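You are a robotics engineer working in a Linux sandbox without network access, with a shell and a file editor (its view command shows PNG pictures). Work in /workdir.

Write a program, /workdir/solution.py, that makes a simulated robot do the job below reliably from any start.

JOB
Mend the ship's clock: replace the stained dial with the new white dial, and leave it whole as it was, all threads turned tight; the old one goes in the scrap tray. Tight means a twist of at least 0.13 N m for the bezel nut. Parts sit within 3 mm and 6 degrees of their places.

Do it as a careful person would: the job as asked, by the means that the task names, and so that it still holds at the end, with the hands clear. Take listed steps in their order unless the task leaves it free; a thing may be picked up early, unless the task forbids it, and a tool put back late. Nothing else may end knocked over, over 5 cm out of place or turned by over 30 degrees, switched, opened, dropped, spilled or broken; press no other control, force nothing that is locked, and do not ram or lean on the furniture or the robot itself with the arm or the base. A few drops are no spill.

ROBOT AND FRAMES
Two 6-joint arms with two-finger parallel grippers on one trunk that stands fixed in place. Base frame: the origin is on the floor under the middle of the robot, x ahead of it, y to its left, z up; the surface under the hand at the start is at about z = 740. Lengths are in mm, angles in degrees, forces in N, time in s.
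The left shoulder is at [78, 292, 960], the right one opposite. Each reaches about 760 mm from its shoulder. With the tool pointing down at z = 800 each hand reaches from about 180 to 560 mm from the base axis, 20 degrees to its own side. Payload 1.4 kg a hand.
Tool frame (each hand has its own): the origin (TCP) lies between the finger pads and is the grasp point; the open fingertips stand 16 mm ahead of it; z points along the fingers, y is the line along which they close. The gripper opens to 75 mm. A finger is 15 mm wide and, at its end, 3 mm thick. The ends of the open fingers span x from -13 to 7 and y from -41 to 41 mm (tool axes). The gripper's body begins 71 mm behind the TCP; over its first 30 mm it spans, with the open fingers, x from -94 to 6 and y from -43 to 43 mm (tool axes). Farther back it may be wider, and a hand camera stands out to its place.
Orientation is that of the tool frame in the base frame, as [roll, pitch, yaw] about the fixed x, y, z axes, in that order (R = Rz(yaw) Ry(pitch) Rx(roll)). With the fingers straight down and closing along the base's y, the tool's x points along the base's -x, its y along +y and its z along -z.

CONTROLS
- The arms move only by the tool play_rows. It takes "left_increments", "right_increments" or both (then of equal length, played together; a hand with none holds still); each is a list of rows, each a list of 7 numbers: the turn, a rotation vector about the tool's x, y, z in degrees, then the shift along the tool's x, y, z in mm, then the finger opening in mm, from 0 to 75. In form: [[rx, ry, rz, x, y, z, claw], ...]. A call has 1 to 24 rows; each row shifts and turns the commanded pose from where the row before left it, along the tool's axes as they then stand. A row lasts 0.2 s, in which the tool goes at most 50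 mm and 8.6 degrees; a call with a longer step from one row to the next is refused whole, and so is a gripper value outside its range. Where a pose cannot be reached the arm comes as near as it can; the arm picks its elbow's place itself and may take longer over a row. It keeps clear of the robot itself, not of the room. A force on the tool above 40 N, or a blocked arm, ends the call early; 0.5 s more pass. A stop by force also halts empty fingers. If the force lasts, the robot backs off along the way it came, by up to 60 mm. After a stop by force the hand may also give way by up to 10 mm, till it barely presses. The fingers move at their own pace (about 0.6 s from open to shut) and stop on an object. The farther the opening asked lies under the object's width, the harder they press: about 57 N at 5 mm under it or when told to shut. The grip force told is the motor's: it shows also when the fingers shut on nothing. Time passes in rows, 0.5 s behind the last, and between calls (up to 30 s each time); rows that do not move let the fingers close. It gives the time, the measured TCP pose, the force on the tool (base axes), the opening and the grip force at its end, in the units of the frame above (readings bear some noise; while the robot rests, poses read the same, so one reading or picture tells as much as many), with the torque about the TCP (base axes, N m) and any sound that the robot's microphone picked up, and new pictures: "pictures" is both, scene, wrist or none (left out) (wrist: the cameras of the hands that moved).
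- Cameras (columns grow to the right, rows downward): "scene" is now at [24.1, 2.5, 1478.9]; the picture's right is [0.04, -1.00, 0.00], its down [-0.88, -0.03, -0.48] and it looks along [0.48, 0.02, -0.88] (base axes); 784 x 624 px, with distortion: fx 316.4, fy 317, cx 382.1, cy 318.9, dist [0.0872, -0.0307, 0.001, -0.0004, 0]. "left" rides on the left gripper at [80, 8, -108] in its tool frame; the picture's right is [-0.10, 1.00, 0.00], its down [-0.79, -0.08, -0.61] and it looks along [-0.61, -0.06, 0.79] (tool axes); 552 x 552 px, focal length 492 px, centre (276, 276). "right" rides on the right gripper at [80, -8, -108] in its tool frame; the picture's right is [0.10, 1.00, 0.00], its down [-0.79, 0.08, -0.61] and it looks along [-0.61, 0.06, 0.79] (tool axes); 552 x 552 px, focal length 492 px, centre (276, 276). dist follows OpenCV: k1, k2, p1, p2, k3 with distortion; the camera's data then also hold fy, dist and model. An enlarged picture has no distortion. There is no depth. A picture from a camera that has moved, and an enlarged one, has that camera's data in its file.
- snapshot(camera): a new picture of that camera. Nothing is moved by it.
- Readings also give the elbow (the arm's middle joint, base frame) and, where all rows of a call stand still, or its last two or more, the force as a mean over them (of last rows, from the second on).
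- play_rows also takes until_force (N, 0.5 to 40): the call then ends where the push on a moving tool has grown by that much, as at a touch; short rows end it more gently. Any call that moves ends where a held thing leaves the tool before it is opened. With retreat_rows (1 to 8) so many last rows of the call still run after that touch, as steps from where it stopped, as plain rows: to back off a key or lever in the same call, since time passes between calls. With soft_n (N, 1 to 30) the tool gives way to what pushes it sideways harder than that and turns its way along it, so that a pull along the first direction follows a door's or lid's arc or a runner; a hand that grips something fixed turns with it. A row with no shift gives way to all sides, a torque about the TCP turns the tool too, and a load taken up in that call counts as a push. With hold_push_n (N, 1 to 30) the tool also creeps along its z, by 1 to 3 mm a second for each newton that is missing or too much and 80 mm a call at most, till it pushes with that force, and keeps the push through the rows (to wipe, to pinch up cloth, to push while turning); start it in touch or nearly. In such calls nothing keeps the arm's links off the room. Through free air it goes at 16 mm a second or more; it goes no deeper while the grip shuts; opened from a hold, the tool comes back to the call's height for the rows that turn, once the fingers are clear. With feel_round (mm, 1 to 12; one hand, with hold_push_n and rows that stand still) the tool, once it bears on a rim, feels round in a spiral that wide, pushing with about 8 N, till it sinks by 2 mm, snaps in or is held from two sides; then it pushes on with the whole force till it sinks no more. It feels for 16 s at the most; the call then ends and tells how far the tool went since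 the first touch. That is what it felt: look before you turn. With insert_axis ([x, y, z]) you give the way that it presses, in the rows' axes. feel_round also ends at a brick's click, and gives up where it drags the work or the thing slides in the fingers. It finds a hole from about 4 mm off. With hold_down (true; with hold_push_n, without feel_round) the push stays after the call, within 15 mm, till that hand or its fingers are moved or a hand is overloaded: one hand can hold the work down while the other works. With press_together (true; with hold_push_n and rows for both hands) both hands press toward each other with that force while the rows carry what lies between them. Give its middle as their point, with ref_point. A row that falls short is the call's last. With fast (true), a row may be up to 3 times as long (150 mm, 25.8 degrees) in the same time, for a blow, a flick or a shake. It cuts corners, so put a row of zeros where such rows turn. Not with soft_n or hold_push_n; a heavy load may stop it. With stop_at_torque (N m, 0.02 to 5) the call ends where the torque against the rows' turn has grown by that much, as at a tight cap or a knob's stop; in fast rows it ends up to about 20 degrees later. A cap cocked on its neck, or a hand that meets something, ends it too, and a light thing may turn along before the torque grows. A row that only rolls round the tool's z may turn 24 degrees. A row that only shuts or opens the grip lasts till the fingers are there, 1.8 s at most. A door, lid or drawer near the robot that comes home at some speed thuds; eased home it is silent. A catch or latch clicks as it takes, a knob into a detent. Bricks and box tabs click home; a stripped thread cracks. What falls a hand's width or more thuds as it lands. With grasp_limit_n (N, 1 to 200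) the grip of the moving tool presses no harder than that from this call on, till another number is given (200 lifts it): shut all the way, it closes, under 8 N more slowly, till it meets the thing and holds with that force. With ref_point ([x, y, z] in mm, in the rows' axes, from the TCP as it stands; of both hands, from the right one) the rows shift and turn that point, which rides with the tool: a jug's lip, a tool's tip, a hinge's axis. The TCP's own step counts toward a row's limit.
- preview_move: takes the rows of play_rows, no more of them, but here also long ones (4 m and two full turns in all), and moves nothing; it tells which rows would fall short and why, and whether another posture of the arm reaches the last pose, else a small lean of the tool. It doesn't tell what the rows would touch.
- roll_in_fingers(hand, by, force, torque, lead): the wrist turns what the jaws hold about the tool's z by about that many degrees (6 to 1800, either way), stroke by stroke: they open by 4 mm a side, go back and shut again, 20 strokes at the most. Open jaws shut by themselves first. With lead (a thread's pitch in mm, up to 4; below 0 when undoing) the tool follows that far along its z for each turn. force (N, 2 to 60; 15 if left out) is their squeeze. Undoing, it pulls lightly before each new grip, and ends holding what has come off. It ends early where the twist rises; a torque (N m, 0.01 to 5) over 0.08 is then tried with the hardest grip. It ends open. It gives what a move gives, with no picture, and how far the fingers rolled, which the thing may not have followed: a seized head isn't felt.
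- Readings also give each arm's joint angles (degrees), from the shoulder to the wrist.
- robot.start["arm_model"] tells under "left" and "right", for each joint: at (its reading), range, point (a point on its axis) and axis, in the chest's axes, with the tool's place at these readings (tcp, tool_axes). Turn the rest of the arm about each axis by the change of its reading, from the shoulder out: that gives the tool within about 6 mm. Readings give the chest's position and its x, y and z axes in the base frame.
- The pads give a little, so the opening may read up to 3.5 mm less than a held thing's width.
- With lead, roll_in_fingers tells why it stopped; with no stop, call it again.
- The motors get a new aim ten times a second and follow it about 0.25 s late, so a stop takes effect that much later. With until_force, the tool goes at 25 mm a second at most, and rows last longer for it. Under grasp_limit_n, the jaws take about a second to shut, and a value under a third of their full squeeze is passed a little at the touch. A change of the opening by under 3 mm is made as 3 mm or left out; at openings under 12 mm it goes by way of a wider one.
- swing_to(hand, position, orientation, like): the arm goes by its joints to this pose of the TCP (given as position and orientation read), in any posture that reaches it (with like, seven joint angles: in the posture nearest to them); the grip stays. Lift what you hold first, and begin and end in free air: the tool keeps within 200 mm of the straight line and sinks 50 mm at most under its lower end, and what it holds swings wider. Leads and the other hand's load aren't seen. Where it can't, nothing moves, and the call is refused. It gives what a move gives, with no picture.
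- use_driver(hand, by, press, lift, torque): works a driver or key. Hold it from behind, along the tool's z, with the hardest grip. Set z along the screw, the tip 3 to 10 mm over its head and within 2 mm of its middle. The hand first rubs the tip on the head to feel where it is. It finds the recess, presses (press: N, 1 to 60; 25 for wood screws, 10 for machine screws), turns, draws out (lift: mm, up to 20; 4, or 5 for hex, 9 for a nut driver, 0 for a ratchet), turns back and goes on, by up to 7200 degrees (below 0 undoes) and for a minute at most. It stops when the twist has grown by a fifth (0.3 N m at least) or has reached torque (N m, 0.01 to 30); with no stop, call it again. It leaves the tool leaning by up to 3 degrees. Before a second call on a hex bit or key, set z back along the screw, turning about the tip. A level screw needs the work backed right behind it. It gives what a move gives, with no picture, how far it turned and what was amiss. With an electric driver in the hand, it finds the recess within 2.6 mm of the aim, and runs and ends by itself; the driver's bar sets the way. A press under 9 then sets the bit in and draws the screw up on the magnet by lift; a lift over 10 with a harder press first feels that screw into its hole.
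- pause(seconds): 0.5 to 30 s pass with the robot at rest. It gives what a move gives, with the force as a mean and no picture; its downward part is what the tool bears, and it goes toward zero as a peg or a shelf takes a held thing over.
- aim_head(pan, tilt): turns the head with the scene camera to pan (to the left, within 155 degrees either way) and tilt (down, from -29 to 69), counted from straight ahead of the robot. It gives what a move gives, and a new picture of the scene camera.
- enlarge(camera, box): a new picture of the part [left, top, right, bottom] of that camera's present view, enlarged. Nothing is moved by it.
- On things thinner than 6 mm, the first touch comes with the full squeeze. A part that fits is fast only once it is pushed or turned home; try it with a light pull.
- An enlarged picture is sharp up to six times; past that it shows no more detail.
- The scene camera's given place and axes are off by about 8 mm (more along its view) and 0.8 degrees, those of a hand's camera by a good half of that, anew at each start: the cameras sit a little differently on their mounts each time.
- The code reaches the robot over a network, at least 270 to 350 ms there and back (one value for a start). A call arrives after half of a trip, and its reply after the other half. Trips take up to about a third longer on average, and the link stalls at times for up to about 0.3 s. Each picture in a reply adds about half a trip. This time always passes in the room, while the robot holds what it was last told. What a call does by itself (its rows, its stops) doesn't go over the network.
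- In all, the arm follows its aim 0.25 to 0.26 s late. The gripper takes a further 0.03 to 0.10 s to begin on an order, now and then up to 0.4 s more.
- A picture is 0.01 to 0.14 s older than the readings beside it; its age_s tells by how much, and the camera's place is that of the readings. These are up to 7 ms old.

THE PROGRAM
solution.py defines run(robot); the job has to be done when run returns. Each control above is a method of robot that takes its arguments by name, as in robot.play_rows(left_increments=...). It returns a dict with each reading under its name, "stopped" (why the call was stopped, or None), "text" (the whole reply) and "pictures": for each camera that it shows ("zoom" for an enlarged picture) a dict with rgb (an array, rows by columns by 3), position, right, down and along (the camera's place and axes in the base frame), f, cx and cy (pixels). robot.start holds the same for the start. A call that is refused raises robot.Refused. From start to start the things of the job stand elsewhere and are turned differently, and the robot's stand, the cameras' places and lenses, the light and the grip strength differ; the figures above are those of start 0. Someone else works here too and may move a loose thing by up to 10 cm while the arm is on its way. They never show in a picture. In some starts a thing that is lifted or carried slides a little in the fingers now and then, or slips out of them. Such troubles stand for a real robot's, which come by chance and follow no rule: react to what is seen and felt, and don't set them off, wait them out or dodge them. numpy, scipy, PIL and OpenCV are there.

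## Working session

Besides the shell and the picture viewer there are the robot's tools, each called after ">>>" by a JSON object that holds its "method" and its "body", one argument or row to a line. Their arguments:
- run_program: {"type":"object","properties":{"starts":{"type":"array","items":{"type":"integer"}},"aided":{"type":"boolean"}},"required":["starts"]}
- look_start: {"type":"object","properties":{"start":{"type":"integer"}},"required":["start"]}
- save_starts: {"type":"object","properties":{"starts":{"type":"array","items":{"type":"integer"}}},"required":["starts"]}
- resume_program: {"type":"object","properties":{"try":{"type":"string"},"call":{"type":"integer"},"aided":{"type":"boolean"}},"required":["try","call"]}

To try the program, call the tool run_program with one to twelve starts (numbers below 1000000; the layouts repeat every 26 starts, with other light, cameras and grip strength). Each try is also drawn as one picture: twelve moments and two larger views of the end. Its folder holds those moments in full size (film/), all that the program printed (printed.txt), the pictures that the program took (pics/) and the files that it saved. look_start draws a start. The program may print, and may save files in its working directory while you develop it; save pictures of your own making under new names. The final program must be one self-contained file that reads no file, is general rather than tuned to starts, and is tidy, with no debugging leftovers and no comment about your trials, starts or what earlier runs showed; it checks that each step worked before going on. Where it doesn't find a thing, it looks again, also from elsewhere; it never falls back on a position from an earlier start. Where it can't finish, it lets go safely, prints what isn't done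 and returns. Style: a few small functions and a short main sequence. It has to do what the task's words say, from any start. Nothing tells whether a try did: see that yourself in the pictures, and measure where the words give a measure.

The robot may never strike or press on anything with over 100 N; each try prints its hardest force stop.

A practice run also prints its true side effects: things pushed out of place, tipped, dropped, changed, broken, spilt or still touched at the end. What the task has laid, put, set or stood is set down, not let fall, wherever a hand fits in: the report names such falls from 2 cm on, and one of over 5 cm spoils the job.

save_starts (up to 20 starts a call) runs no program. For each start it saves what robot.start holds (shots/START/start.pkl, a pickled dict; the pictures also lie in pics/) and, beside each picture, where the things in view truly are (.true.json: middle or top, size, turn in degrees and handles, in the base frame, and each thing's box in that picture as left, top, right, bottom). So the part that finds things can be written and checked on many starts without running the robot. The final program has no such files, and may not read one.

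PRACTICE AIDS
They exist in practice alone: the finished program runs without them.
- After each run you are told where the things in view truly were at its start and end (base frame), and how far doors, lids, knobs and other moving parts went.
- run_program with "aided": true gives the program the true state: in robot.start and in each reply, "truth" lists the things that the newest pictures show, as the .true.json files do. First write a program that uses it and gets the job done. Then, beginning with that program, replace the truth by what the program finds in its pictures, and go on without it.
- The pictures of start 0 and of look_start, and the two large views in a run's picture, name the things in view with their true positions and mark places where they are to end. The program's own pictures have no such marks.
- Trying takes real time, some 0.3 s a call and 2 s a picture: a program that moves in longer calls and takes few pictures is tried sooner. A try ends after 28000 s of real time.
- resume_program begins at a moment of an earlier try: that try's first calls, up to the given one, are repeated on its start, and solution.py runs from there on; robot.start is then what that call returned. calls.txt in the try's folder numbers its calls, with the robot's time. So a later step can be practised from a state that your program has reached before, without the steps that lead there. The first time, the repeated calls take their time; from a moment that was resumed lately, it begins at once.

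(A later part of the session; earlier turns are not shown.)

```bash
cd /workdir && cat src/c_vision.py
```

```text
# ---------------------------------------------------------------- fitting outlines to pictures

class View:
    """A picture, its colour gradients and the pixels that no finger covers."""

    def __init__(self, picture):
        self.rgb, self.f = picture['rgb'], picture['f']
        self.centre = np.array([picture['cx'], picture['cy']]) - 0.5
        self.camera = frame(picture['position'])
        axes = np.array([picture[k] for k in ('right', 'down', 'along')]).T
        self.camera[:3, :3] = Rotation.from_matrix(axes).as_matrix()
        r, g, b = cv2.split(np.log(cv2.GaussianBlur(self.rgb.astype(np.float32), (0, 0), 0.8) + 20))
        self.colour = np.dstack([(r + g + b) / 3, 2 * (r - g), 0.75 * (r + g - 2 * b)])
        self.gx = cv2.Sobel(self.colour, cv2.CV_32F, 1, 0) / 8
        self.gy = cv2.Sobel(self.colour, cv2.CV_32F, 0, 1) / 8
        self.free = np.ones(self.rgb.shape[:2], np.uint8)

    def pixels(self, points):
        return points[..., :2] / np.maximum(points[..., 2:], 1) * self.f + self.centre

    def cover(self, points, margin):
        """Mark the hull of these points (camera frame) as hidden."""
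        hull = cv2.convexHull(np.clip(self.pixels(points), -8000, 8000).round().astype(np.int32))
        cv2.fillConvexPoly(self.free, hull, 0)
        cv2.polylines(self.free, [hull], True, 0, 2 * margin + 1)

    def keep(self, mask):
        """Drop the edges that do not border on a mask."""
        mask = cv2.dilate(mask.astype(np.uint8), np.ones((11, 11)))[..., None]
        self.gx, self.gy = self.gx * mask, self.gy * mask

    def shows(self, uv):
        height, width = self.free.shape
        col, row = np.clip(uv, 0, [width - 1, height - 1]).astype(int).T
        return (uv > 3).all(1) & (uv < [width - 4, height - 4]).all(1) & (self.free[row, col] > 0)

    def project(self, T, edges):
        """The pixels of edge points, and the edges' normals in the picture."""
        points = apply(T, edges[:, :3])
        uv = self.pixels(points)
        along = self.pixels(points + 0.1 * edges[:, 3:] @ T[:3, :3].T) - uv
        return uv, along[:, ::-1] * [-1, 1] / (norm(along, axis=1)[:, None] + 1e-9)

    def match(self, uv, normals, reach):
        """How far along each normal the best edge lies, and how clear it is."""
        steps = np.arange(-2 * reach, 2 * reach + 1) / 2
        slope = 0
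        for side in (-1.5, 0, 1.5):
            at = (uv + side * normals[:, ::-1] * [1, -1])[:, None] + normals[:, None] * steps[:, None]
            gx, gy = (cv2.remap(g, at.astype(np.float32), None, cv2.INTER_LINEAR) for g in (self.gx, self.gy))
            slope = slope + (gx * normals[:, None, :1] + gy * normals[:, None, 1:]) / 3
        g = norm(slope, axis=2)
        peak = np.pad((g[:, 1:-1] >= g[:, 2:]) & (g[:, 1:-1] > g[:, :-2]), ((0, 0), (1, 1)))
        k = np.argmax(peak * g / (g + 0.08) * np.exp(-0.5 * (steps / (0.6 * reach)) ** 2), 1).clip(1, len(steps) - 2)
        i = np.arange(len(k))
        a, b, c = g[i, k - 1], g[i, k], g[i, k + 1]
        offset = steps[k] + 0.25 * np.clip((a - c) / np.minimum(a - 2 * b + c, -1e-6), -1, 1)
        return offset, peak[i, k] * b ** 2 / (b ** 2 + 0.03 ** 2)


def search(view, shape, guesses, span):
    """Slide each guessed pose (camera frame) over the picture by up to span mm; returns scores and poses."""
    depth = apply(guesses[0], shape.middle)[2]
    span = span * view.f / depth
    step = int(np.clip(span / 25 + 1.5, 2, 5))
    total = np.sqrt((view.gx ** 2 + view.gy ** 2).sum(2)) + 1e-6
    maps = []
    for cos, sin in polar(1, np.arange(8) * 22.5).T.astype(np.float32):
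        g = norm(view.gx * cos + view.gy * sin, axis=2)
        m = cv2.dilate((g / total) ** 6 * g / (g + 0.04), np.ones((2 * step - 1,) * 2))
        maps.append(np.pad(np.where(view.free, cv2.GaussianBlur(m, (0, 0), 0.6 * step), 0.3), 1, constant_values=0.3))
    maps, shifts, found = np.array(maps, np.float32), np.arange(-int(span / step), span / step + 0.1).astype(int) * step, []
    for T in guesses:
        edges = shape.seen(T)
        uv, normals = view.project(T, edges[::len(edges) // 400 + 1])
        way = np.round(bearing(normals.T) / 22.5).astype(int) % 8
        cols, rows = (np.clip(uv[:, [k]].round().astype(int) + 1 + shifts, 0, maps.shape[2 - k] - 1) for k in (0, 1))
        score = maps[way[:, None, None], rows[:, :, None], cols[:, None, :]].mean(0)
        row, col = np.unravel_index(score.argmax(), score.shape)
        found.append((score.max(), frame(np.array([shifts[col], shifts[row], 0]) * depth / view.f) @ T))
    return found


def fit(view, shape, pose, sigma, x, T):
    """From x and T on, find the x (0 give or take sigma) for which pose(x) lays the shape on the picture's edges.

    Returns how clear an edge each visible point of the outline has under it, and x.
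    """
    prior = np.diag(np.array(sigma, float) ** -2)
    for reach in (0, 0, 8, 6, 4, 3, 2, 2):
        edges = shape.seen(T)
        edges = edges[view.shows(view.project(T, edges)[0])]
        if len(edges) < 12:
            return np.zeros(1), x
        uv, normals = view.project(T, edges)
        offset, weight = view.match(uv, normals, reach) if reach else (0, np.ones(len(uv)))
        here, *moved = (((view.pixels(apply(pose(x + d), edges[:, :3])) - uv) * normals).sum(1)
                        for d in np.vstack([0 * x, 1e-3 * np.eye(len(x))]))
        J, step = (np.array(moved) - here).T / 1e-3, 0 * x
        for _ in range(6):
            miss = offset - here - J @ step
            w = weight / (1 + (miss / (0.2 * reach + 0.2)) ** 2) ** 2 / 3 if reach else weight
            step = np.linalg.solve(J.T @ (J * w[:, None]) + prior, J.T @ (w * (offset - here)) - prior @ x)
        x = x + step
        T = pose(x)
    return weight * (abs(miss) < 1.3), x


def locate(view, shape, pose, sigma, span, variants=((),), tries=1):
    """Search and fit; returns the share of the outline that fits, and x. Each variant is an x to begin the search with."""
    starts = [np.pad(np.array(x, float), (0, len(sigma) - len(x))) for x in variants]
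    found = sorted(zip(search(view, shape, [pose(x) for x in starts], span), starts), key=lambda item: -item[0][0])
    fits = [(score, *fit(view, shape, pose, sigma, x, T)) for (score, T), x in found[:tries]]
    _, hits, x = max(fits, key=lambda item: item[0] * item[1].sum())
    return hits.mean(), x


def dial_turn(view, T, widest):
    """By how much, up to widest, the dial's numerals and ticks are turned from its pose T (camera frame)."""
    angles = np.arange(1440) / 4

    def ink(radii):
        uv = view.pixels(apply(T, np.array([np.c_[polar(r, angles).T, 0 * angles + 1.5] for r in radii])))
        light = cv2.remap(view.colour[..., 0], uv.astype(np.float32), None, cv2.INTER_LINEAR).mean(0)
        dark = (maximum_filter1d(light, 90, mode='wrap') - light) * (shown := view.shows(uv.reshape(-1, 2)).reshape(len(radii), -1).all(0))
        return (dark - dark.sum() / max(1, shown.sum())) * shown

    widths = np.array([2.2, 4.4, 6.5, 8.7, 4, 6.2, 8.3, 10.5, 6.2, 4, 6.2, 8.3])
    numerals = (abs(wrap(angles[:, None] - 60 + 30 * np.arange(12))) < 0.8 * widths).any(1)
    turns, dark = np.arange(-widest, widest, 0.25), ink(np.arange(29, 37))
    turn = turns[np.argmax([np.roll(numerals, int(4 * t)) @ dark for t in turns])]
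    return turn + np.angle(ink(np.arange(41.3, 43.3, 0.5)) @ np.exp(60j * np.radians(angles - turn)), deg=True) / 60
```

```bash
cd /workdir && cat src/d_arm.py
```

```text
# ---------------------------------------------------------------- an arm

JOINTS = [0, 1, 3, 4, 5, 6]
STRETCHED = 31  # with the elbow straighter than this, friction reads as a large force
PLAY = 0.15  # the first joint trails its motor by up to this angle
SAFE = TABLE + 140  # with the fingertips this high, they and their load clear everything
SHELF = (165, 868)  # the robot keeps its hands out of the space behind this x and under this z
BULK = np.array([(x, y, z) for y in (-46, 46) for x, z in [(7, 16), (7, -90), *np.linspace((-7, 0), (-94, -71), 15), (-7, 16)]]
                + [(90, 0, -75), (115, 0, -100)])

# Swings of the wrist's three joints, row by row. The spiral leaves them free of their friction;
# a rosette sweeps a held part to and fro over its place.
STILL = np.zeros((5, 3))
SPIRAL = [(*polar(size, 50 * k), 0.7 * size * np.sin(1.4 * k)) for k, size in enumerate([*np.linspace(1.1, 0.35, 14), 0, 0])]
ROSETTES = [[(*polar(size * np.sin(k * np.pi / 3), 17 * k), 0.8 * np.sin(1.4 * k)) for k in range(24)] + SPIRAL for size in (1.2, 1.7)]


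class Arm:
    """One arm, moved in true poses: its readings are corrected by joint offsets that come from pictures."""

    def __init__(self, robot, side):
        self.robot, self.side = robot, side
        model, chest = robot.start['arm_model'][side], frame(robot.start['chest position'])
        chest[:3, :3] = np.array(robot.start['chest axes']).T
        self.zero, self.limits = np.array(model['at'])[JOINTS], np.array(model['range'])[JOINTS]
        self.pivots = apply(chest, model['point'])[JOINTS]
        self.axes = np.array([chest[:3, :3] @ model['axis'][j] / norm(model['axis'][j]) for j in JOINTS])
        self.tool = chest @ frame(model['tcp'], Rotation.from_matrix(np.array(model['tool_axes']).T).as_rotvec(degrees=True))
        self.base = self.pivots[0, :2]
        self.offset, self.way, self.lag, self.q, self.claw = np.zeros(6), np.zeros(6), 0.0, self.zero, 75.0
        self.heard = ''
        self.note(robot.start)
        self.aim, self.rows = self.read, []
        self.lens = View(robot.start['pictures'][side])
        self.mount = inv(self.read) @ self.lens.camera

    def forward(self, q):
        return self.chain(q)[0]

    def chain(self, q, point=(0, 0, 0)):
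        """The tool's pose, and how a degree of each joint shifts a point in its frame (mm) and turns it (quarter degrees)."""
        T, axes, pivots = np.eye(4), [], []
        for axis, pivot, angle in zip(self.axes, self.pivots, q - self.zero):
            axes.append(T[:3, :3] @ axis)
            pivots.append(apply(T, pivot))
            step = frame(turn=axis * angle)
            step[:3, 3] = pivot - step[:3, :3] @ pivot
            T = T @ step
        T = T @ self.tool
        return T, np.vstack([np.radians(np.cross(axes, apply(T, point) - pivots)).T, 4 * np.array(axes).T])

    def outward(self, point):
        return bearing(point[:2] - self.base)

    def inverse(self, T, q=None):
        """The joint angles for a pose, and how far they miss it."""
        if q is None:
            q = np.array([self.outward(T[:, 3]) * self.axes[0, 2], 35, 85, 55, 90, 0])
            q[5] = wrap(heading_of(T) - heading_of(self.forward(q))) * np.sign(self.axes[5, 2])
        for _ in range(20):
            now, J = self.chain(q)
            miss = np.r_[T[:3, 3] - now[:3, 3], 4 * unframe(T @ inv(now))[3:]]
            if norm(miss) < 0.01:
                break
            step = np.linalg.solve(J.T @ J + 0.01 * np.eye(6), J.T @ miss)
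            q = q + step * min(1, 15 / abs(step).max())
        return q, norm(miss)

    def room(self, T):
        """What is left at this pose, in degrees to a joint's end or mm to the robot's body; below 0 it is out of reach."""
        reach = norm(T[:2, 3] - self.base)
        if reach > 640:
            return -99
        q, miss = self.inverse(T)
        q = q - self.offset
        joints = min((q - self.limits[:, 0]).min(), (self.limits[:, 1] - q).min(), (q[2] - STRETCHED) / 1.5)
        shelf = (apply(self.forward(q), BULK)[:, [0, 2]] - SHELF).max(1).min()
        return -miss if miss > 0.5 else min(joints, shelf, reach - 180)

    def note(self, reply):
        self.reply, self.width = reply, reply[self.side + '_width']
        self.heard += ''.join(line for line in reply['text'].splitlines() if line.startswith('heard'))
        turn = Rotation.from_euler('xyz', reply[self.side + '_orientation'], degrees=True)
        self.read = frame(reply[self.side + '_position'], turn.as_rotvec(degrees=True))
        q = self.inverse(self.read, np.array(reply[self.side + '_joint angles'])[JOINTS])[0]
        self.lag, self.q = np.clip(self.lag + self.q[0] - q[0], -PLAY, PLAY), q

    def pose(self, change=0):
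        return self.forward(self.q + self.offset + [self.lag, 0, 0, 0, 0, 0] + change)

    def aimed(self):
        return self.inverse(self.aim)[0]

    def queue(self, q1, shares, straight=True):
        """Add rows from the present aim to these joint angles, one for each share of the way."""
        q0, a, b = self.aimed(), self.aim[:3, 3], self.forward(q1)[:3, 3]
        for share in shares:
            T = self.forward(q0 + (q1 - q0) * share)
            if straight:
                T[:3, 3] = a + (b - a) * share
            step = unframe(inv(self.aim) @ T).tolist()
            self.rows.append([*step[3:], *step[:3], float(self.claw)])
            self.aim = T
        self.way = np.where(abs(q1 - q0) > 0.04, np.sign(q1 - q0), self.way)

    def toward(self, T, speed=40.0, turn=8.0, straight=True):
        """Add rows to a true pose, of at most speed mm and turn degrees each."""
        q0, q1 = self.aimed(), self.inverse(T)[0] - self.offset
        poses = [self.forward(q0 + (q1 - q0) * k / 4) for k in range(5)]
        steps = np.array([unframe(inv(a) @ b) for a, b in zip(poses, poses[1:])])
        count = int(4 * max(norm(steps[:, :3], axis=1).max() / speed, norm(steps[:, 3:], axis=1).max() / turn)) + 1
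        self.queue(q1, np.arange(1, count + 1) / count, straight)

    def along(self, poses):
        """Add a row for each true pose."""
        for T in poses:
            self.queue(self.inverse(T)[0] - self.offset, [1])

    def weave(self, swings, step=np.zeros(6)):
        """Add rows in which the joints go on by step while the wrist swings."""
        q = self.aimed()
        for share, swing in zip(np.sin(np.linspace(0, np.pi / 2, len(swings) + 1))[1:], swings):
            self.queue(q + share * step + (0, 0, 0, *swing), [1])
        self.way = np.where(abs(step) > 0.04, np.sign(step), self.way)

    def wait(self, count=1, claw=None):
        self.claw = self.claw if claw is None else claw
        self.rows += [[0, 0, 0, 0, 0, 0, float(self.claw)]] * count

    def play(self, **options):
        """Play the rows that have been added; tells whether they all ran."""
        rows, self.rows = self.rows, []
        for first in range(0, len(rows), 24):
            try:
                self.note(self.robot.play_rows(**{self.side + '_increments': rows[first:first + 24]}, **options))
            except self.robot.Refused as refusal:
                for row in reversed(rows[first:]):
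                    self.aim = self.aim @ inv(frame(row[3:6], row[:3]))
                raise Trouble(refusal) from None
            if self.reply['stopped'] or 'out of reach' in self.reply['text']:
                self.aim = self.read
                return False
        return True

    def go(self, **options):
        if not self.play(**options):
            raise Trouble(self.reply['stopped'] or 'a pose was out of reach')

    def move(self, T, speed=25.0):
        self.toward(T, speed)
        self.wait()
        self.go()

    def slide(self, height):
        """Move the aim straight up or down, slowly; tells whether it has got there."""
        self.queue(self.inverse(up(height) @ self.aim)[0], [0.3, 0.7, 1, 1])
        return self.play()

    def touch_down(self):
        """Sink till the fingertips stand on something; returns its height."""
        for _ in range(3):
            before = self.pose()[2, 3]
            self.slide(-6)
            if before - self.pose()[2, 3] < 3:
                break
        return apply(self.pose(), FINGER_HULLS[0])[:, 2].min()

    def aloft(self, T):
        """T raised to the safe height, and drawn in as far as the arm's reach asks."""
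        T = up(max(0, SAFE - apply(T, (0, 0, TIP))[2])) @ T
        inward = flat(*polar(-8, self.outward(T[:, 3])), 0)
        return next((far for far in (np.linalg.matrix_power(inward, k) @ T for k in range(16)) if self.room(far) > 2), T)

    def travel(self, T):
        """Up, across and down to T."""
        self.toward(self.aloft(self.forward(self.aimed() + self.offset)), 30)
        self.toward(self.aloft(T), straight=False)
        self.move(T, 30)

    def ease(self, T, point=(0, 0, TIP), swings=STILL):
        """A short, slow step that brings a point of the tool to its place at T.

        Friction would swallow the order of a big joint that turns back, so these only go on as they last went.
        A swinging wrist has no such friction, and takes over the first joint's small steps.
        """
        now, J = self.pose(), self.chain(self.q + self.offset, point)[1]
        miss = np.r_[apply(T, point) - apply(now, point), 4 * unframe(T @ inv(now))[3:]]
        weight = np.array([5, 5, 1, 0.4, 0.4, 0.6])
        way = self.way * [1, 1, 1, swings is STILL, 0, 0] * (norm(miss[:2]) < 5)
        J[:, 0] *= swings is STILL or norm(miss[:2]) > 3
        bounds = np.where(way > 0, 0, -np.inf), np.where(way < 0, 0, np.inf)
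        step = lsq_linear(J * weight[:, None], miss * weight, bounds, 'bvls').x
        self.weave(swings, step / max(1, abs(step).max() / 8))
        self.go()

    def line_up(self, T):
        """Ease to T till the fingertips are close to it sideways."""
        for _ in range(3):
            if norm(apply(T - self.pose(), (0, 0, TIP))[:2]) > 3.5:
                self.ease(T)

    def grip(self, claw, **options):
        self.wait(2, claw)
        self.go(**options)
        return self.width

    def part_from(self, opening):
        """Take the pressure off, open and rise."""
        self.toward(up(-2) @ self.pose(), 6)
        self.wait(2)
        self.grip(opening)
        self.move(up(20) @ self.pose(), 8)

    def look(self, point=None, size=0):
        """A new picture; with a point, an enlarged one of size mm around it."""
        if point is None:
            view = View(self.robot.snapshot(camera=self.side)['pictures'][self.side])
        else:
            point, full = apply(inv(self.pose() @ self.mount), point), len(self.lens.rgb)
            side = int(np.clip(max(size, 70) * self.lens.f / point[2], full / 5, full))
            left, top = np.clip(self.lens.pixels(point) - side / 2, 0, full - side).astype(int).tolist()
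            view = View(self.robot.enlarge(camera=self.side, box=[left, top, left + side, top + side])['pictures']['zoom'])
        margin = int(2 + 2 * view.f / self.lens.f)
        for sign in (-1, 1):
            for hull in FINGER_HULLS:
                view.cover(apply(inv(self.mount), (hull + [0, self.width / 2, 0]) * [1, sign, 1]), margin)
        view.cover(apply(inv(self.mount), PALM), margin)
        return view

    def find_mount(self):
        """Measure how the camera sits on the hand from the outline of the fingers."""
        view = View(self.robot.snapshot(camera=self.side)['pictures'][self.side])
        given = inv(view.camera) @ self.read
        quality, x = locate(view, fingers(self.width), lambda x: frame(x[:3], x[3:]) @ given, [6, 6, 8, 0.4, 0.4, 0.4], 12,
                            [(0, 0, z) for z in range(-16, 17, 4)], 2)
        self.mount = inv(frame(x[:3], x[3:]) @ given)
        return quality

    def sight(self, view, shape, place, loose=(0.3, 0.2), drift=0.3, span=6, variants=((),), tries=1):
        """Fit a thing that lies level near place (give or take loose: mm, degrees), and the joint offsets with it.

        Returns the fit's quality, the thing's pose and the offsets.
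        """
        def moved(x):
            return place @ flat(x[1], x[2], 0, x[0])
        quality, x = locate(view, shape, lambda x: inv(self.pose(x[3:]) @ self.mount) @ moved(x),
                            [loose[1], loose[0], loose[0]] + [drift] * 6, span, variants, tries)
        return quality, moved(x), self.offset + x[3:]

    def find(self, view, part, guess, loose, span, turns, heights=(0,), tilts=(0,)):
        """Fit a part near guess, give or take loose: mm sideways, mm in height, degrees of tilt and degrees of turn.

        Returns the fit's quality and the part's pose.
        """
        def moved(x):
            turn, lie = flat(0, 0, 0, x[0]), attitude(guess)
            return frame(guess[:3, 3] + x[1:4], (*x[4:], 0)) @ (turn @ lie if part.small else lie @ turn)
        eye = inv(self.pose() @ self.mount)
        quality, x = locate(view, part.shape, lambda x: eye @ moved(x), np.array(loose)[[3, 0, 0, 1, 2, 2]], span,
                            list(product(turns, [0], [0], heights, tilts, tilts)), 4)
        return quality, moved(x)
```

```bash
cd /workdir && cat src/e_table.py
```

```text
# ---------------------------------------------------------------- the table, as the scene camera sees it

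CELL = 2.0
PLAN = np.stack(np.meshgrid(np.arange(150, 850, CELL), np.arange(-450, 600, CELL), TABLE, indexing='ij'), -1)[:, :, 0]
WOOD, WHITE, RED = (0.8, 0.38), (0.34, -0.1), (1.65, 0.42)  # tints, counted from the mat's


def near(pose, radius):
    return norm(PLAN[..., :2] - pose[:2, 3], axis=2) < radius


def margin_of(mask):
    return CELL * cv2.distanceTransform(np.pad(mask, 1).astype(np.uint8), cv2.DIST_L2, 5)[1:-1, 1:-1]


def blobs(mask):
    """The convex hull, as a mask, of each patch of a mask; the largest first."""
    outlines = cv2.findContours(mask.astype(np.uint8), cv2.RETR_EXTERNAL, cv2.CHAIN_APPROX_SIMPLE)[0]
    for hull in sorted(map(cv2.convexHull, outlines), key=cv2.contourArea, reverse=True)[:30]:
        yield cv2.fillConvexPoly(np.zeros(mask.shape, np.uint8), hull, 1) > 0


class Survey:
    """A plan of the table's colours."""

    def __init__(self, robot, correction):
        self.view = View(robot.enlarge(camera='scene', box=[162, 160, 622, 500])['pictures']['zoom'])
        self.eye = inv(correction @ self.view.camera)
        uv = self.view.pixels(apply(self.eye, PLAN)).astype(np.float32)
        colour = cv2.remap(self.view.colour, uv, None, cv2.INTER_LINEAR, borderMode=cv2.BORDER_REPLICATE)
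        tint = colour - np.median(colour[colour[..., 1] < np.percentile(colour[..., 1], 10) + 0.15], 0)
        self.mat, wood, self.red, grey = (norm(tint[..., 1:] - shade, axis=2) < width
                                          for shade, width in (((0, 0), 0.19), (WOOD, 0.17), (RED, 0.6), (WHITE, 0.15)))
        self.white = grey & (tint[..., 0] > 0)
        self.things = cv2.morphologyEx((~self.mat & ~wood).astype(np.uint8), cv2.MORPH_OPEN, np.ones((4, 4))) > 0
        self.area = next(blobs(self.mat))
        self.brass = self.area & (tint[..., 2] > 0.2) & ~self.red & ~wood
        leaflets = [blob for blob in blobs(self.white & ~self.area) if blob.sum() * CELL ** 2 > 15000]
        self.leaflets = sum(leaflets, np.zeros_like(self.mat))
        self.slope = TABLE + 3 * (margin_of(self.leaflets) - margin_of(~self.leaflets) + 10)

    def disc(self, mask, radius, clear):
        """The place on the table where a mask best fills a disc, and leaves a band empty from clear on."""
        off = CELL * np.hypot(*np.ogrid[-70:71, -70:71])
        inner, band = off < radius, (off > clear) & (off < clear + 15)
        score = cv2.filter2D(mask.astype(np.float32), -1, inner / inner.sum() - band / band.sum(), borderType=cv2.BORDER_CONSTANT)
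        if score.max() < 0.25:
            raise Trouble('a thing is not in sight')
        return flat(*PLAN[score > 0.97 * score.max()].mean(0))

    def find(self, shape, guess, turns, span):
        """Fit a thing within span of guess; first roughly, then finely."""
        def moved(x):
            return guess @ flat(x[1], x[2], 0, x[0])
        for turns, span in ((turns, span), (range(-10, 11, 2), 15)):
            guess = moved(locate(self.view, shape, lambda x: self.eye @ moved(x), [200, 50, 50], span, [(t,) for t in turns], 3)[1])
        return guess

    def blueness(self, points):
        col, row = self.view.pixels(apply(self.eye, points)).round().astype(int).T
        return -self.view.colour[row, col, 2].mean()

    def hit_by(self, points):
        """Whether any point lies in a leaflet or well under the table."""
        cells = np.clip((points[:, :2] - PLAN[0, 0, :2]) / CELL, 0, np.array(self.mat.shape) - 1).astype(int)
        return (np.maximum(self.slope[tuple(cells.T)], TABLE - 15) > points[:, 2]).any()
```

```bash
cd /workdir && cat src/f_job.py
```

```text
# ---------------------------------------------------------------- the parts

FACE = 45.5  # the height of the dial's face in the clock
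PITCH, THREAD = 0.8, 5.0  # of a stud; above its thread it ends in a plain tip
BACK, FORE = -31, 37  # the hand can lean this far before its body, or its camera, meets the table


class Part:
    """A loose thing. Its pose is None while it sits at home in the clock."""

    def __init__(self, name, shape, size, period, home=None, rise=0, width=0, grips=(), marks=((0, 0, 0),), slack=2.5, falls=()):
        self.name, self.shape, self.size, self.home = name, shape, size, home
        self.period = period  # it looks the same when turned by this angle
        self.small = size < 45  # then a picture does not tell its distance well
        self.rise = rise  # this far over its home it meets the studs or the arbor
        self.width = width
        self.places = grips  # for the fingertips: x, y, z, heading
        self.marks, self.slack = np.array(marks), slack  # it is led by the first mark, and down when all are within slack
        self.rests = [shape.grounded(frame(turn=(0, dip, 0)) @ frame(turn=(roll, 0, 0))) for roll, dip in falls]
        self.astray = False  # it has fallen, and does not stand upright on the table
        self.out = 0.0  # a nut stands this far up its thread
        self.misses = 0
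        self.pose = self.arm = self.held = None

    def tumbled(self):
        return self.small and self.astray and tilt_of(self.pose) > 35

    def hemmed_in(self):
        return self.small and self.astray and not self.tumbled()

    @property
    def opening(self):
        return self.width + (7 if self.hemmed_in() else 11)

    def grips(self, lean):
        if self.tumbled():
            tools = self.across(self.pose, lean)
        elif self.hemmed_in():
            tools = (tips_at(self.pose[:3, 3] + (*polar(ahead, heading), 1 + abs(lean) / 12), heading, lean)
                     for heading in range(0, 360, 15) for ahead in (0, 3, -2))
        else:
            return [tips_at((x, y, z + abs(lean) / 12), heading, lean) for x, y, z, heading in self.places]
        return [inv(self.pose) @ tool for tool in tools]

    def across(self, pose, lean):
        """Tool poses across a tumbled part. Leaning right back, the hand faces the end that is to come up."""
        ground, overturned = self.shape.lowest(pose), tilt_of(pose) > 160
        offsets = (0, 15, 165, 180, 195, 345) if overturned and self.period else range(0, 360, 15)
        for offset in [0] if lean == BACK and (self.period or not overturned) else offsets:
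            heading = bearing(pose[:2, 0 if overturned else 2]) + offset
            waist = apply(pose, (0, 0, 5.5 + 3.5 * abs(np.cos(np.radians(offset)))))
            ahead = max(1, waist[2] - ground - 3) * np.tan(np.radians(lean))
            yield tips_at((*(waist[:2] + polar(ahead, heading)), ground + abs(lean) / 12), heading, lean)

    def turns(self, steps, pose=np.eye(4)):
        """The turns to try in a search, so many steps either way at the most."""
        step, period = max(2, 150 / self.size), 360 if 35 < tilt_of(pose) < 160 else self.period
        steps = min(steps, round(period / 2 / step))
        return step * np.arange(-steps, steps + 1)

    def height(self, pose):
        """How far it stands over its home, at the most, in a pose counted from there."""
        return (apply(pose, self.marks) - self.marks)[:, 2].max()

    def gripped(self):
        play = self.width - 4 if self.small and self.astray else min(3, 0.6 * self.width)
        return self.arm is not None and abs(self.arm.width - self.width) < play


def make_parts():
    by_rim = [(*polar(46.5, a), 3.5, a + side) for a in range(0, 360, 10) if abs(a - 90) > 15 for side in (-90, 90)]
    by_wall = [(*polar(56.7, a + side * off), 26, a + side * (off + 90)) for a in POST_ANGLES for side in (-1, 1) for off in (30, 45)]
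    by_hub, by_knurl = [(0, 0, 0, a) for a in (-10, 10, 170, 190)], [(0, 0, 0, a) for a in range(0, 360, 20)]
    rim, blade = [(*polar(48, a), 0) for a in range(0, 360, 90)], [(0, 0, 0), (25, 0, 0)]
    hand_falls, nut_falls = [(0, 0), (0, -14), (0, 15), (180, 0), (90, 7), (-90, 7)], [(0, 0), (53, 0), (90, 0), (180, 0)]
    return ([Part(name, DIAL, 52, 0, up(44), 18, 3, by_rim, [(0, 0, 0), *rim], 2.3) for name in ('stained dial', 'white dial')]
            + [Part('hour hand', HOUR, 30, 360, flat(0, 0, 47, 145), 15, 12, by_hub, blade, 4.5, hand_falls),
               Part('minute hand', MINUTE, 41, 360, flat(0, 0, 56, 30), 6, 12, by_hub, blade, 3.5, hand_falls),
               Part('bezel', BEZEL, 80, 120, up(44), 16, 6.5, by_wall, [(0, 0, 26), *rim], 3)]
            + [Part('bezel nut', NUT, 10, 0, flat(*post, 76), 5, 19, by_knurl, falls=nut_falls) for post in POSTS])


class Bench:
    """The clock, its parts and the tray, and the ways to handle them."""

    def __init__(self, robot):
        self.robot, self.arms = robot, [Arm(robot, side) for side in ('left', 'right')]
        self.parts, self.tray = make_parts(), Part('scrap tray', TRAY, 105, 90)
        self.old, self.new, self.hour, self.minute, self.bezel, *self.nuts = self.parts
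        self.hands = [self.hour, self.minute]
        self.clock, self.table, self.berth, self.clutter = up(TABLE), None, None, None
        self.correction = np.eye(4)  # of the scene camera's place

    # ------------------------------------------------------------ knowing where things are

    def pose(self, part):
        return self.clock @ up(part.out) @ part.home if part.pose is None else part.pose

    def outline(self):
        """The clock as it now stands; loose parts close to it hide its edges."""
        shape = CASE
        for part in self.parts:
            if part.pose is None:
                shape += part.shape.placed(up(part.out) @ part.home)
            elif norm((part.pose - self.clock)[:3, 3]) < 140:
                shape = shape.behind(part.shape.placed(inv(self.clock) @ part.pose))
        return shape

    def loose(self, but=None):
        return [part for part in (*self.parts, self.tray) if part.pose is not None and part is not but]

    def handiest(self, pose):
        return sorted(self.arms, key=lambda arm: abs(norm(arm.base - pose[:2, 3]) - 330))

    def retire(self, but=None):
        """Take the arms out of the way."""
        for arm in self.arms:
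            rest = tips_at((280, 370 * np.sign(arm.base[1]), 975), 0)
            if arm is not but and norm(arm.pose()[:3, 3] - rest[:3, 3]) > 40:
                arm.travel(rest)

    def survey(self):
        self.retire()
        self.table = Survey(self.robot, self.correction)
        return self.table

    def begin(self, pan, tilt):
        """Find the things, and fit both arms to one place of the clock."""
        self.retire()
        self.robot.aim_head(pan=pan, tilt=tilt)
        self.correction, self.new.pose = np.eye(4), np.eye(4)
        table = self.survey()
        clock = table.find(self.outline(), table.disc(table.brass, 80, 120), range(0, 360, 8), 45)
        blades = np.vstack([apply(hand.home, np.linspace((8, 0, 1), (28, 0, 1))) for hand in self.hands])
        self.clock = max((clock @ flat(0, 0, 0, a) for a in (0, 120, 240)), key=lambda T: table.blueness(apply(T, blades)))
        looks = [(arm, self.meet(arm, (8, 2)), arm.pose()) for arm in self.handiest(clock)]
        self.clock = self.clock @ frame(*np.split(unframe(inv(self.clock) @ looks[0][1]) / 2, 2))
        for arm, place, tool in looks:
            arm.offset = arm.offset + arm.inverse(self.clock @ inv(place) @ tool)[0] - arm.inverse(tool)[0]
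        self.correction = frame(self.clock[:3, 3] - clock[:3, 3])
        table = self.survey()
        self.tray.pose = table.find(TRAY, table.disc(table.red, 65, 110), range(0, 90, 10), 20)
        self.new.pose = table.find(DIAL, table.disc(table.white & ~table.leaflets, 40, 56), [0], 15)
        self.clutter = (margin_of(~table.things) < 10) & ~near(self.tray.pose, 120) & ~near(self.new.pose, 70)
        self.berth = next(self.plans(self.bezel, self.spots(self.bezel)), None)

    def meet(self, arm, loose):
        """Look at the clock from above, however far off the arm's readings are; if it is gone, find it anew."""
        place, wrist = self.clock, [(0,) * 6 + (i, j, k) for i in (-3, 0, 3) for j in (-3, 0, 3) for k in (-3, 3)]
        for turn in (0, 0, 30, -30):
            self.retire(arm)
            arm.claw, heading = 75, arm.outward(place[:, 3]) + turn
            arm.travel(arm.aloft(tips_at((*(place[:2, 3] - polar(60, heading)), SAFE), heading, 5)))
            if arm.find_mount() > 0.8:
                quality, clock, offset = arm.sight(arm.look(), self.outline(), place, loose, 2, 45, wrist, 4)
                if quality > 0.6:
                    self.clock, arm.offset = clock, offset
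                    return clock
            place, loose = self.survey().find(self.outline(), self.clock, range(-48, 49, 8), 130), (8, 3)
        raise Trouble('the clock is not in sight')

    def watch(self, arm):
        """Look at the clock; if the fit is poor, try whether it has slid or turned."""
        view, shape = arm.look(), self.outline()
        best = arm.sight(view, shape, self.clock)
        if best[0] < 0.8:
            variants = [(a, 0, 0, 0, sag, 0, -sag) for a in range(-24, 25, 4) for sag in (-1, 0, 1)]
            moved = arm.sight(view, shape, self.clock, (5, 5), 0.5, 20, variants, 3)
            best = moved if moved[0] > best[0] + 0.04 else best
        if best[0] < 0.52:
            raise Trouble('the clock is not in its place')
        _, self.clock, arm.offset = best

    def view_of(self, arm, part, guess, span, others=()):
        """A picture of what lies near guess, in which other nuts, and these other parts, are covered."""
        view = arm.look(apply(guess, part.shape.middle), 2.2 * (part.size + span))
        for other in (*self.nuts, *others):
            rim = apply(inv(arm.pose() @ arm.mount) @ self.pose(other), other.shape.edges[:, :3])
            if other is not part and rim[:, 2].min() > 50:
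                view.cover(rim, 8)
        if part in self.hands and part.arm is None:
            view.keep(view.colour[..., 2] < -0.25)  # blue
        if part is self.tray:
            view.keep(view.colour[..., 1] > 0.7)  # red
        return view

    def found(self, arm, part, view, pose, widest):
        """Take note of a fitted pose; the new dial's turn is read from its face."""
        if part is self.new:
            pose = pose @ flat(0, 0, 0, dial_turn(view, inv(arm.pose() @ arm.mount) @ pose, widest))
        part.pose = pose

    def spy(self, arm, part, span):
        """Look at a loose thing that lies as it did."""
        guess = part.pose if part.astray else flat(*part.pose[:2, 3], TABLE, yaw_of(part.pose))
        view, turns = self.view_of(arm, part, guess, span), part.turns(99 if span > 10 else 6, guess)
        loose = (span, 6 if guess[2, 3] < TABLE + 30 else 1 if part.small else 3, 3 if part.astray else 1, 60)
        quality, pose = arm.find(view, part, guess, loose, span, turns, (-5, 0, 5, 10) if len(turns) < 20 else (-3, 4))
        if quality < 0.55:
            raise Trouble(f'the {part.name} is not in its place')
        self.found(arm, part, view, pose, 180 if span > 10 else 10)

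    def off_middle(self, pose):
        """How far a pose lies from the middle of the clock, or of the bezel if that is nearer."""
        return min(norm((pose - T)[:2, 3]) for T in (self.clock, self.pose(self.bezel)))

    def in_sight(self, arm, part, pose):
        """Whether the camera could see a part at this pose, past the clock."""
        rays = np.linspace(apply(pose, part.marks + (0, 0, 7)), (arm.pose() @ arm.mount)[:3, 3], 200)
        return (~CASE.placed(self.clock).holds(rays, 0).any(0)).mean() >= 0.5

    def landings(self, arm, part, view, place):
        """Fits of a part that has tumbled near a place, or has fallen onto the clock, the bezel's glass or the tray's rim."""
        if part.small:
            tops = [self.pose(self.bezel) @ up(23.5)] + [self.clock @ up(FACE)] * (self.bezel.pose is not None)
            floors = [0] + [top[2, 3] - TABLE for top in tops if norm((top - place)[:2, 3]) < 110]
            for floor, rest in list(product(floors, part.rests))[1:]:
                quality, pose = arm.find(view, part, up(floor) @ place @ rest, (45, 6, 5, 60), 45, part.turns(99, rest))
                sight, sunk = (arm.pose() @ arm.mount - pose)[:3, 3], floor and max(0, TABLE + floor - part.shape.lowest(pose))
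                pose = frame(sight * sunk / sight[2]) @ pose
                if self.in_sight(arm, part, pose) and (not floor or self.off_middle(pose) < 58):
                    yield quality, pose
        elif part is not self.tray and (self.off_middle(place) < 130 or norm((place - self.tray.pose)[:2, 3]) < 150):
            for shift in [(0, 0)] + [polar(35, a) for a in range(0, 360, 60)]:
                guess = frame((*shift, 50 if self.off_middle(place) < 130 else 15)) @ place
                pose = arm.find(view, part, guess, (45, 30, 30, 1), 25, (0,), range(-21, 36, 7), range(-36, 37, 6))[1]
                quality, pose = arm.find(view, part, pose, (5, 5, 3, 60), 5, part.turns(99))
                eye, rim = (inv(pose) @ arm.pose() @ arm.mount)[:3, 3], apply(up(-8) @ pose, part.shape.edges[:, :3])
                if eye[2] > 0.4 * norm(eye) and self.obstacles(part).holds(rim, 8).any():
                    yield quality, pose

    def spot(self, arm, part, place):
        """Look for a thing that may lie anyhow near a place; returns how well it fits, or 0 if it is not there."""
        place = flat(*place[:2, 3], TABLE, yaw_of(part.pose))
        twins = [other for pair in (self.hands, (self.old, self.new)) for other in pair if part in pair]
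        view = self.view_of(arm, part, up(20) @ place, 55, twins)
        usual = arm.find(view, part, place, (45, 6, 1, 60), 45, part.turns(99), (0,) if part.small else (-5, 0, 5, 10))
        usual = usual[0] * self.in_sight(arm, part, usual[1]), usual[1]
        others = [(quality - 0.07, pose) for quality, pose in self.landings(arm, part, view, place)] if usual[0] < 0.78 else []
        quality, pose = max([usual] + others, key=lambda result: result[0])
        if quality > 0.55:
            self.found(arm, part, view, pose, 180)
            part.astray = pose is not usual[1] and (tilt_of(pose) > 5 or pose[2, 3] > TABLE + 12)
        return quality * (quality > 0.55)

    def gauge(self, arm, part):
        """Look at a part that lies in the clock; returns its pose counted from its home, or None if it is not there."""
        home = self.clock @ part.home
        view = self.view_of(arm, part, home, 8)
        quality, pose = arm.find(view, part, home, (1, 4, 1.5, 20), 4, part.turns(6), (0, 3, 6, 9))
        if quality < 0.55 or norm(pose[:2, 3] - home[:2, 3]) > 4:
            return None
        self.found(arm, part, view, pose, 20)
< truncated lines 254-283 >
                return self.spot(arm, part, place)
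        return 0

    def strays(self, part):
        """The places near a lost part where the scene camera sees something unknown."""
        known = sum((near(other.pose, other.size + 12) for other in self.loose(part)), self.clutter | near(self.clock, 85))
        places = [flat(*PLAN[blob].mean(0)) for blob in blobs(self.survey().things & ~known & near(part.pose, 300))
                  if part.small or blob.sum() * CELL ** 2 > 1200]
        yield from sorted(places, key=lambda place: norm(place[:2, 3] - part.pose[:2, 3]))[:4]

    def in_clock(self, part):
        """Look for a part at its home; tells whether it is there."""
        arm = self.handiest(self.clock)[0]
        self.meet(arm, (3, 3))
        arm.travel(arm.aloft(tips_at(apply(self.clock @ part.home, (0, 0, 0)), arm.outward(self.clock[:, 3]), 5)))
        self.watch(arm)
        return self.gauge(arm, part) is not None

    def search(self, part):
        """Look for a thing at its home, where it last was, on the clock, where the scene camera sees something, and round about."""
        last = part.pose = self.pose(part)
        off = norm((last - self.clock)[:2, 3])
        close = [last] + [self.clock] * bool(off < 130)
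        round_about = [frame((*polar(radius, a), 0)) @ last for radius in (80, 150) for a in range(0, 360, 4800 // radius)]
        return ((off < 85 and self.in_clock(part))
                or any(self.visit(part, place) for places in (close, self.strays(part), round_about) for place in places))

    def seek(self, part):
        if not self.search(part):
            raise Trouble(f'the {part.name} is lost')

    # ------------------------------------------------------------ planning

    def obstacles(self, part):
        others = [other.shape.placed(self.pose(other)) for other in (*self.parts, self.tray) if other is not part]
        return sum(others, CASE.placed(self.clock))

    def allows(self, arm, part, tool, spare):
        """Whether the arm can bring its hand to this pose from above, with something to spare."""
        points = apply(tool, hand_points(part.opening))
        return (not self.obstacles(part).holds(points, 1.5 + spare / 4).any() and not self.table.hit_by(points)
                and min(arm.room(tool), arm.room(up(part.rise + 20) @ tool)) > max(1, spare))

    def plans(self, part, goals):
        """Arms, grips and goals (from goals(arm, grip)) that serve to take a part from where it is to there; the best first."""
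        def cost(arm, grip):
            return strain(arm, start @ grip) + 300 * abs(grip[2, 1]) * norm(grip[:2, 1])  # a grip askew is a poor one
        start = self.pose(part)
        for spare in (12, 3, -3):
            leans = (BACK, 0, 16, 26, 34) if part.tumbled() else (0, 8, 16, 24, 32)
            for lean in leans + (-14, -28) * (spare < 12 and part.pose is not None):
                for arm, grip in sorted(product(self.arms, part.grips(lean)), key=lambda option: cost(*option)):
                    if self.allows(arm, part, start @ grip, spare):
                        suitable = (goal for goal in goals(arm, grip) if self.allows(arm, part, goal @ grip, spare))
                        yield from ((arm, grip, goal) for goal in islice(suitable, 1))

    def destination(self, part, goals):
        """One of the goals that suits the grip in which a part is held."""
        arm, grip = part.arm, inv(part.held)
        for spare in (12, 1):
            for goal in goals(arm, grip):
                if self.allows(arm, part, goal @ grip, spare):
                    return goal
        raise Trouble(f'there is no place for the {part.name}')

    def spots(self, part, turn_up=False):
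        """Goals on the free mat near the clock, for a tumbled part as it lies or turned up. The bezel's berth is kept free."""
        taken = [(self.clock, 82)] + [(other.pose, min(other.size, 80)) for other in self.loose(part)]
        if self.berth and self.bezel.pose is None and part is not self.bezel:
            taken.append((self.berth[2], 90))
        start = self.pose(part)
        things = self.table.things & ~near(start, part.size + 20 if part.pose is not None else 0)
        room = margin_of((PLAN[..., 0] > 170) & ~sum((near(*circle) for circle in taken), things))[::4, ::4] - part.size
        fits = (room > min(6, 68 - part.size)) & (margin_of(self.table.area)[::4, ::4] > 25)
        places, lack = PLAN[::4, ::4][fits], np.maximum(0, 30 - room[fits])
        ways = sum(share * norm(places[:, :2] - T[:2, 3], axis=1) for share, T in ((0.6, self.clock), (0.4, start)))
        costs = ways + 12 * lack + 3 * np.maximum(0, 310 - places[:, 0])

        def goals(arm, grip):
            lie, reach, tried = np.eye(4), norm(places[:, :2] - arm.base, axis=1), []
            if part.tumbled():
                tool = part.pose @ grip
                if turn_up and tilt_of(tool) > 158:
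                    return
                swing = turn_up * min(tilt_of(part.pose), 180 - tilt_of(tool) + FORE)
                lie = part.shape.grounded(tool @ frame(turn=(0, -swing, 0)) @ inv(grip))
            for place in places[np.argsort(costs + 5 * np.maximum(0, abs(reach - 360) - 80))]:
                if len(tried) < (20 if part.small else 8) and all(norm(place - other) > 35 for other in tried):
                    tried.append(place)
                    yield from (goal for goal in turned(flat(*place) @ lie, arm, grip) if self.suits(arm, part, goal))
        return goals

    def suits(self, arm, part, goal):
        """Whether a part is clear of all else at a goal and, if tumbled, can be taken from there to be turned up."""
        edges = apply(goal, part.shape.edges[:, :3])
        return (edges[:, 0].min() > 175 and not self.obstacles(part).holds(edges, 8).any()
                and (tilt_of(goal) < 35 or any(self.allows(arm, part, tool, 8) for tool in part.across(goal, BACK))))

    # ------------------------------------------------------------ handling

    def close_in(self, arm, part, grip):
        """Bring the open fingers round a part, looking on the way."""
        self.retire(arm)
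        arm.claw = part.opening
        arm.travel(up(part.rise + 20) @ self.pose(part) @ grip)
        for span in (25, 5):
            if part.pose is None or (part.small and norm((part.pose - self.clock)[:2, 3]) < 60):
                self.watch(arm)
            if part.pose is not None:
                self.spy(arm, part, span)
            (arm.ease if span > 5 else arm.line_up)(up(14) @ self.pose(part) @ grip)
        for height in (6, 0):
            arm.ease(up(height) @ self.pose(part) @ grip)

    def take(self, arm, part, grip):
        """Close the fingers on a part. Beside a small one they first feel for the ground, which tells its height."""
        on_top = part is self.minute and part.pose is None
        self.close_in(arm, part, up(4 * on_top) @ grip)
        place = self.pose(part).copy()
        if part.small and not on_top:
            error = arm.touch_down() - (part.shape.lowest(place) if part.tumbled() else place[2, 3])
            if error > (11 if part.astray else 6):
                raise Trouble(f'the fingers do not get down beside the {part.name}')
            place[2, 3] += max(error, -4 if part.hemmed_in() else -99) + 1.5 * (part.pose is None)
        arm.grip(0)
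        part.arm, part.held = arm, inv(arm.pose()) @ place
        part.held[1, 3] = inv(grip)[1, 3]
        if not part.gripped():
            raise Trouble(f'the fingers have missed the {part.name}')

    def pry(self, hand):
        """Lever a hand loose, for a pull would lift the clock: the fingertips stand on the dial, and their flanks hold the hub."""
        def merit(arm, grip):
            tool = up(-25) @ self.pose(hand) @ grip
            return min(15, arm.room(tool)), -strain(arm, tool)
        behind, headings = (17, range(14, 81, 22)) if hand is self.minute else (9, range(-80, 81, 20))
        grips = [tips_at((*polar(-behind, a), FACE - hand.home[2, 3]), a) for a in headings]
        arm, grip = max(product(self.arms, grips), key=lambda option: merit(*option))
        self.close_in(arm, hand, grip)
        arm.touch_down()
        arm.grip(0)
        start, heel = arm.pose(), frame((7, 0, TIP))
        for angle in range(0, 13, 2):
            arm.move(up(-25) @ start @ heel @ frame(turn=(0, -angle, 0)) @ inv(heel), 8)
            if unframe(inv(start) @ arm.pose())[4] < -4:
                break
        arm.grip(hand.opening)
        arm.part_from(hand.opening)

    def lift(self, part):
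        """Draw a part up, too lightly for the clock to come with it; where it sticks, the wrist swings."""
        arm, start, gained = part.arm, part.arm.pose(), 0
        for count in range(5):
            upright = frame(turn=0.7 * unframe(inv(arm.pose()) @ start)[3:])
            arm.toward(up(gained + 22) @ start @ upright, 5)
            arm.weave(SPIRAL if count else STILL[:1])
            arm.go()
            gained = arm.pose()[2, 3] - start[2, 3]
            if gained > part.rise + 4:
                part.pose = arm.pose() @ part.held
                return
        arm.move(start, 5)
        raise Trouble(f'the {part.name} does not come up')

    def release(self, part):
        arm, part.arm = part.arm, None
        part.pose = arm.pose() @ part.held
        arm.part_from(part.opening)

    def set_down(self, part, goal):
        part.arm.toward(up(12) @ goal @ inv(part.held), 8)
        part.arm.move(up(-10) @ goal @ inv(part.held), 3)
        self.release(part)

    def lay(self, part, goal):
        """Carry a part to goal and set it down there."""
        arm = part.arm
        arm.travel(up(30) @ goal @ inv(part.held))
        self.inspect(part)
        self.set_down(part, goal)
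        if part.astray:
            self.seek(part)
        else:
            self.spy(arm, part, 8)

    def height(self, part):
        """How far a held part stands over its home."""
        return part.height(inv(self.clock @ up(part.out) @ part.home) @ part.arm.pose() @ part.held)

    def guide(self, part, pose, swings):
        """Ease a held part to a pose, and look where it and the clock then are."""
        part.arm.ease(pose @ inv(part.held), apply(part.held, part.marks[0]), swings)
        self.inspect(part)
        self.watch(part.arm)

    def hover(self, part, goal):
        """Bring a held part just over the studs or the arbor, and line it up with goal (clock frame)."""
        part.arm.travel(self.clock @ up(part.rise + 20) @ goal @ inv(part.held))
        self.inspect(part)
        self.watch(part.arm)
        for gap in (11, 5, 2.5):
            self.guide(part, self.clock @ up(part.rise + gap) @ goal, SPIRAL)

    def lower(self, part, goal, swings):
        """Let a hovering part down with a light push, so that it finds its way; tells whether it has gone home.

        A push on leaning fingers drives them on sideways, so these take smaller steps and are drawn back.
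        """
        push, lean = 0, part.small * part.arm.pose()[:2, 2]  # push: by so many mm the aim lies deeper than the part has come
        while push < 12 and self.height(part) > part.slack:
            before = self.height(part)
            depth = min(9 - 11 * norm(lean), before + 3, 14 - push)
            back = -1.5 * lean * max(0, depth - max(0, before - part.rise)) * (before > part.rise - 1.5)
            aim = self.clock @ up(before) @ goal if push < 4 or norm(lean) > 0.2 else part.pose
            self.guide(part, frame((*back, -depth)) @ aim, swings)
            push = max(0, push + depth - before + self.height(part))
            if norm((self.clock @ goal - part.pose)[:2, 3]) > (4 if self.height(part) < part.rise - 2 else 8):
                return False
        return self.height(part) <= (8 if part is self.bezel else part.slack)

    def press(self, arm):
        """Push harder and harder, till something snaps; then ease off."""
        for _ in range(15):
            if 'snap' in arm.heard or not arm.slide(-10):
                break
        arm.move(up(-6) @ arm.pose(), 6)

    def seat(self, part, goal):
        """Set a held part into the clock, at goal in its frame."""
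        arm = part.arm
        for swings in 2 * ROSETTES:
            arm.heard = ''
            self.hover(part, goal)
            if self.lower(part, goal, swings):
                break
            self.lift(part)
        else:
            raise Trouble(f'the {part.name} does not go home')
        if part in self.hands:
            self.press(arm)
        self.release(part)
        self.watch(arm)
        off = self.gauge(arm, part)
        if off is None or (part not in self.nuts and (part.height(off) > part.slack + 0.5 or abs(yaw_of(off)) > 4)):
            raise Trouble(f'the {part.name} does not sit right')
        if part in self.hands and 'snap' not in arm.heard.split('pop')[-1]:
            raise Trouble(f'the {part.name} has not snapped on')

    def carry(self, part, goals):
        """Take a part up, with a grip that suits one of the goals; after each miss with the next best."""
        plans = list(islice(self.plans(part, goals), part.misses + 1))
        if not plans:
            raise Trouble(f'no grip serves for the {part.name}')
        arm, grip, _ = plans[-1]
        part.misses += 1
        if part in self.hands and part.pose is None:
            self.pry(part)
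        self.take(arm, part, grip)
        self.lift(part)
        self.inspect(part)
        part.misses = 0

    def let_go(self):
        """Set down what is held, and take the hands up out of the work."""
        for part in self.parts:
            if part.gripped() and part.pose is not None:
                try:
                    if self.height(part) < part.rise + 10:
                        self.lift(part)
                    goal = self.destination(part, self.spots(part))
                    part.arm.travel(up(30) @ goal @ inv(part.held))
                    self.set_down(part, goal)
                except Trouble:
                    pass
            if part.arm:
                part.pose, part.arm = part.arm.pose() @ part.held, None
        for arm in self.arms:
            if arm.pose()[2, 3] < SAFE:
                arm.toward(arm.pose(), 12)
                arm.wait(2)
                arm.wait(3, max(arm.claw, min(75, arm.width + 11)))
                arm.toward(up(25) @ arm.pose(), 8)
                arm.play(grasp_limit_n=200)


def strain(arm, tool):
    """How awkward a pose is for an arm."""
    return abs(wrap(heading_of(tool) - arm.outward(tool[:, 3]))) + max(0, norm(tool[:2, 3] - arm.base) - 400)


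def turned(place, arm, grip):
    """A pose turned about the upright so that a grip faces outward from the arm, and then more and more across."""
    outward = arm.outward(place[:, 3]) - heading_of(place @ grip)
    return [flat(*place[:3, 3], outward + roll) @ attitude(place) for roll in (0, 30, -30, 60, -60, 88, -88)]
```

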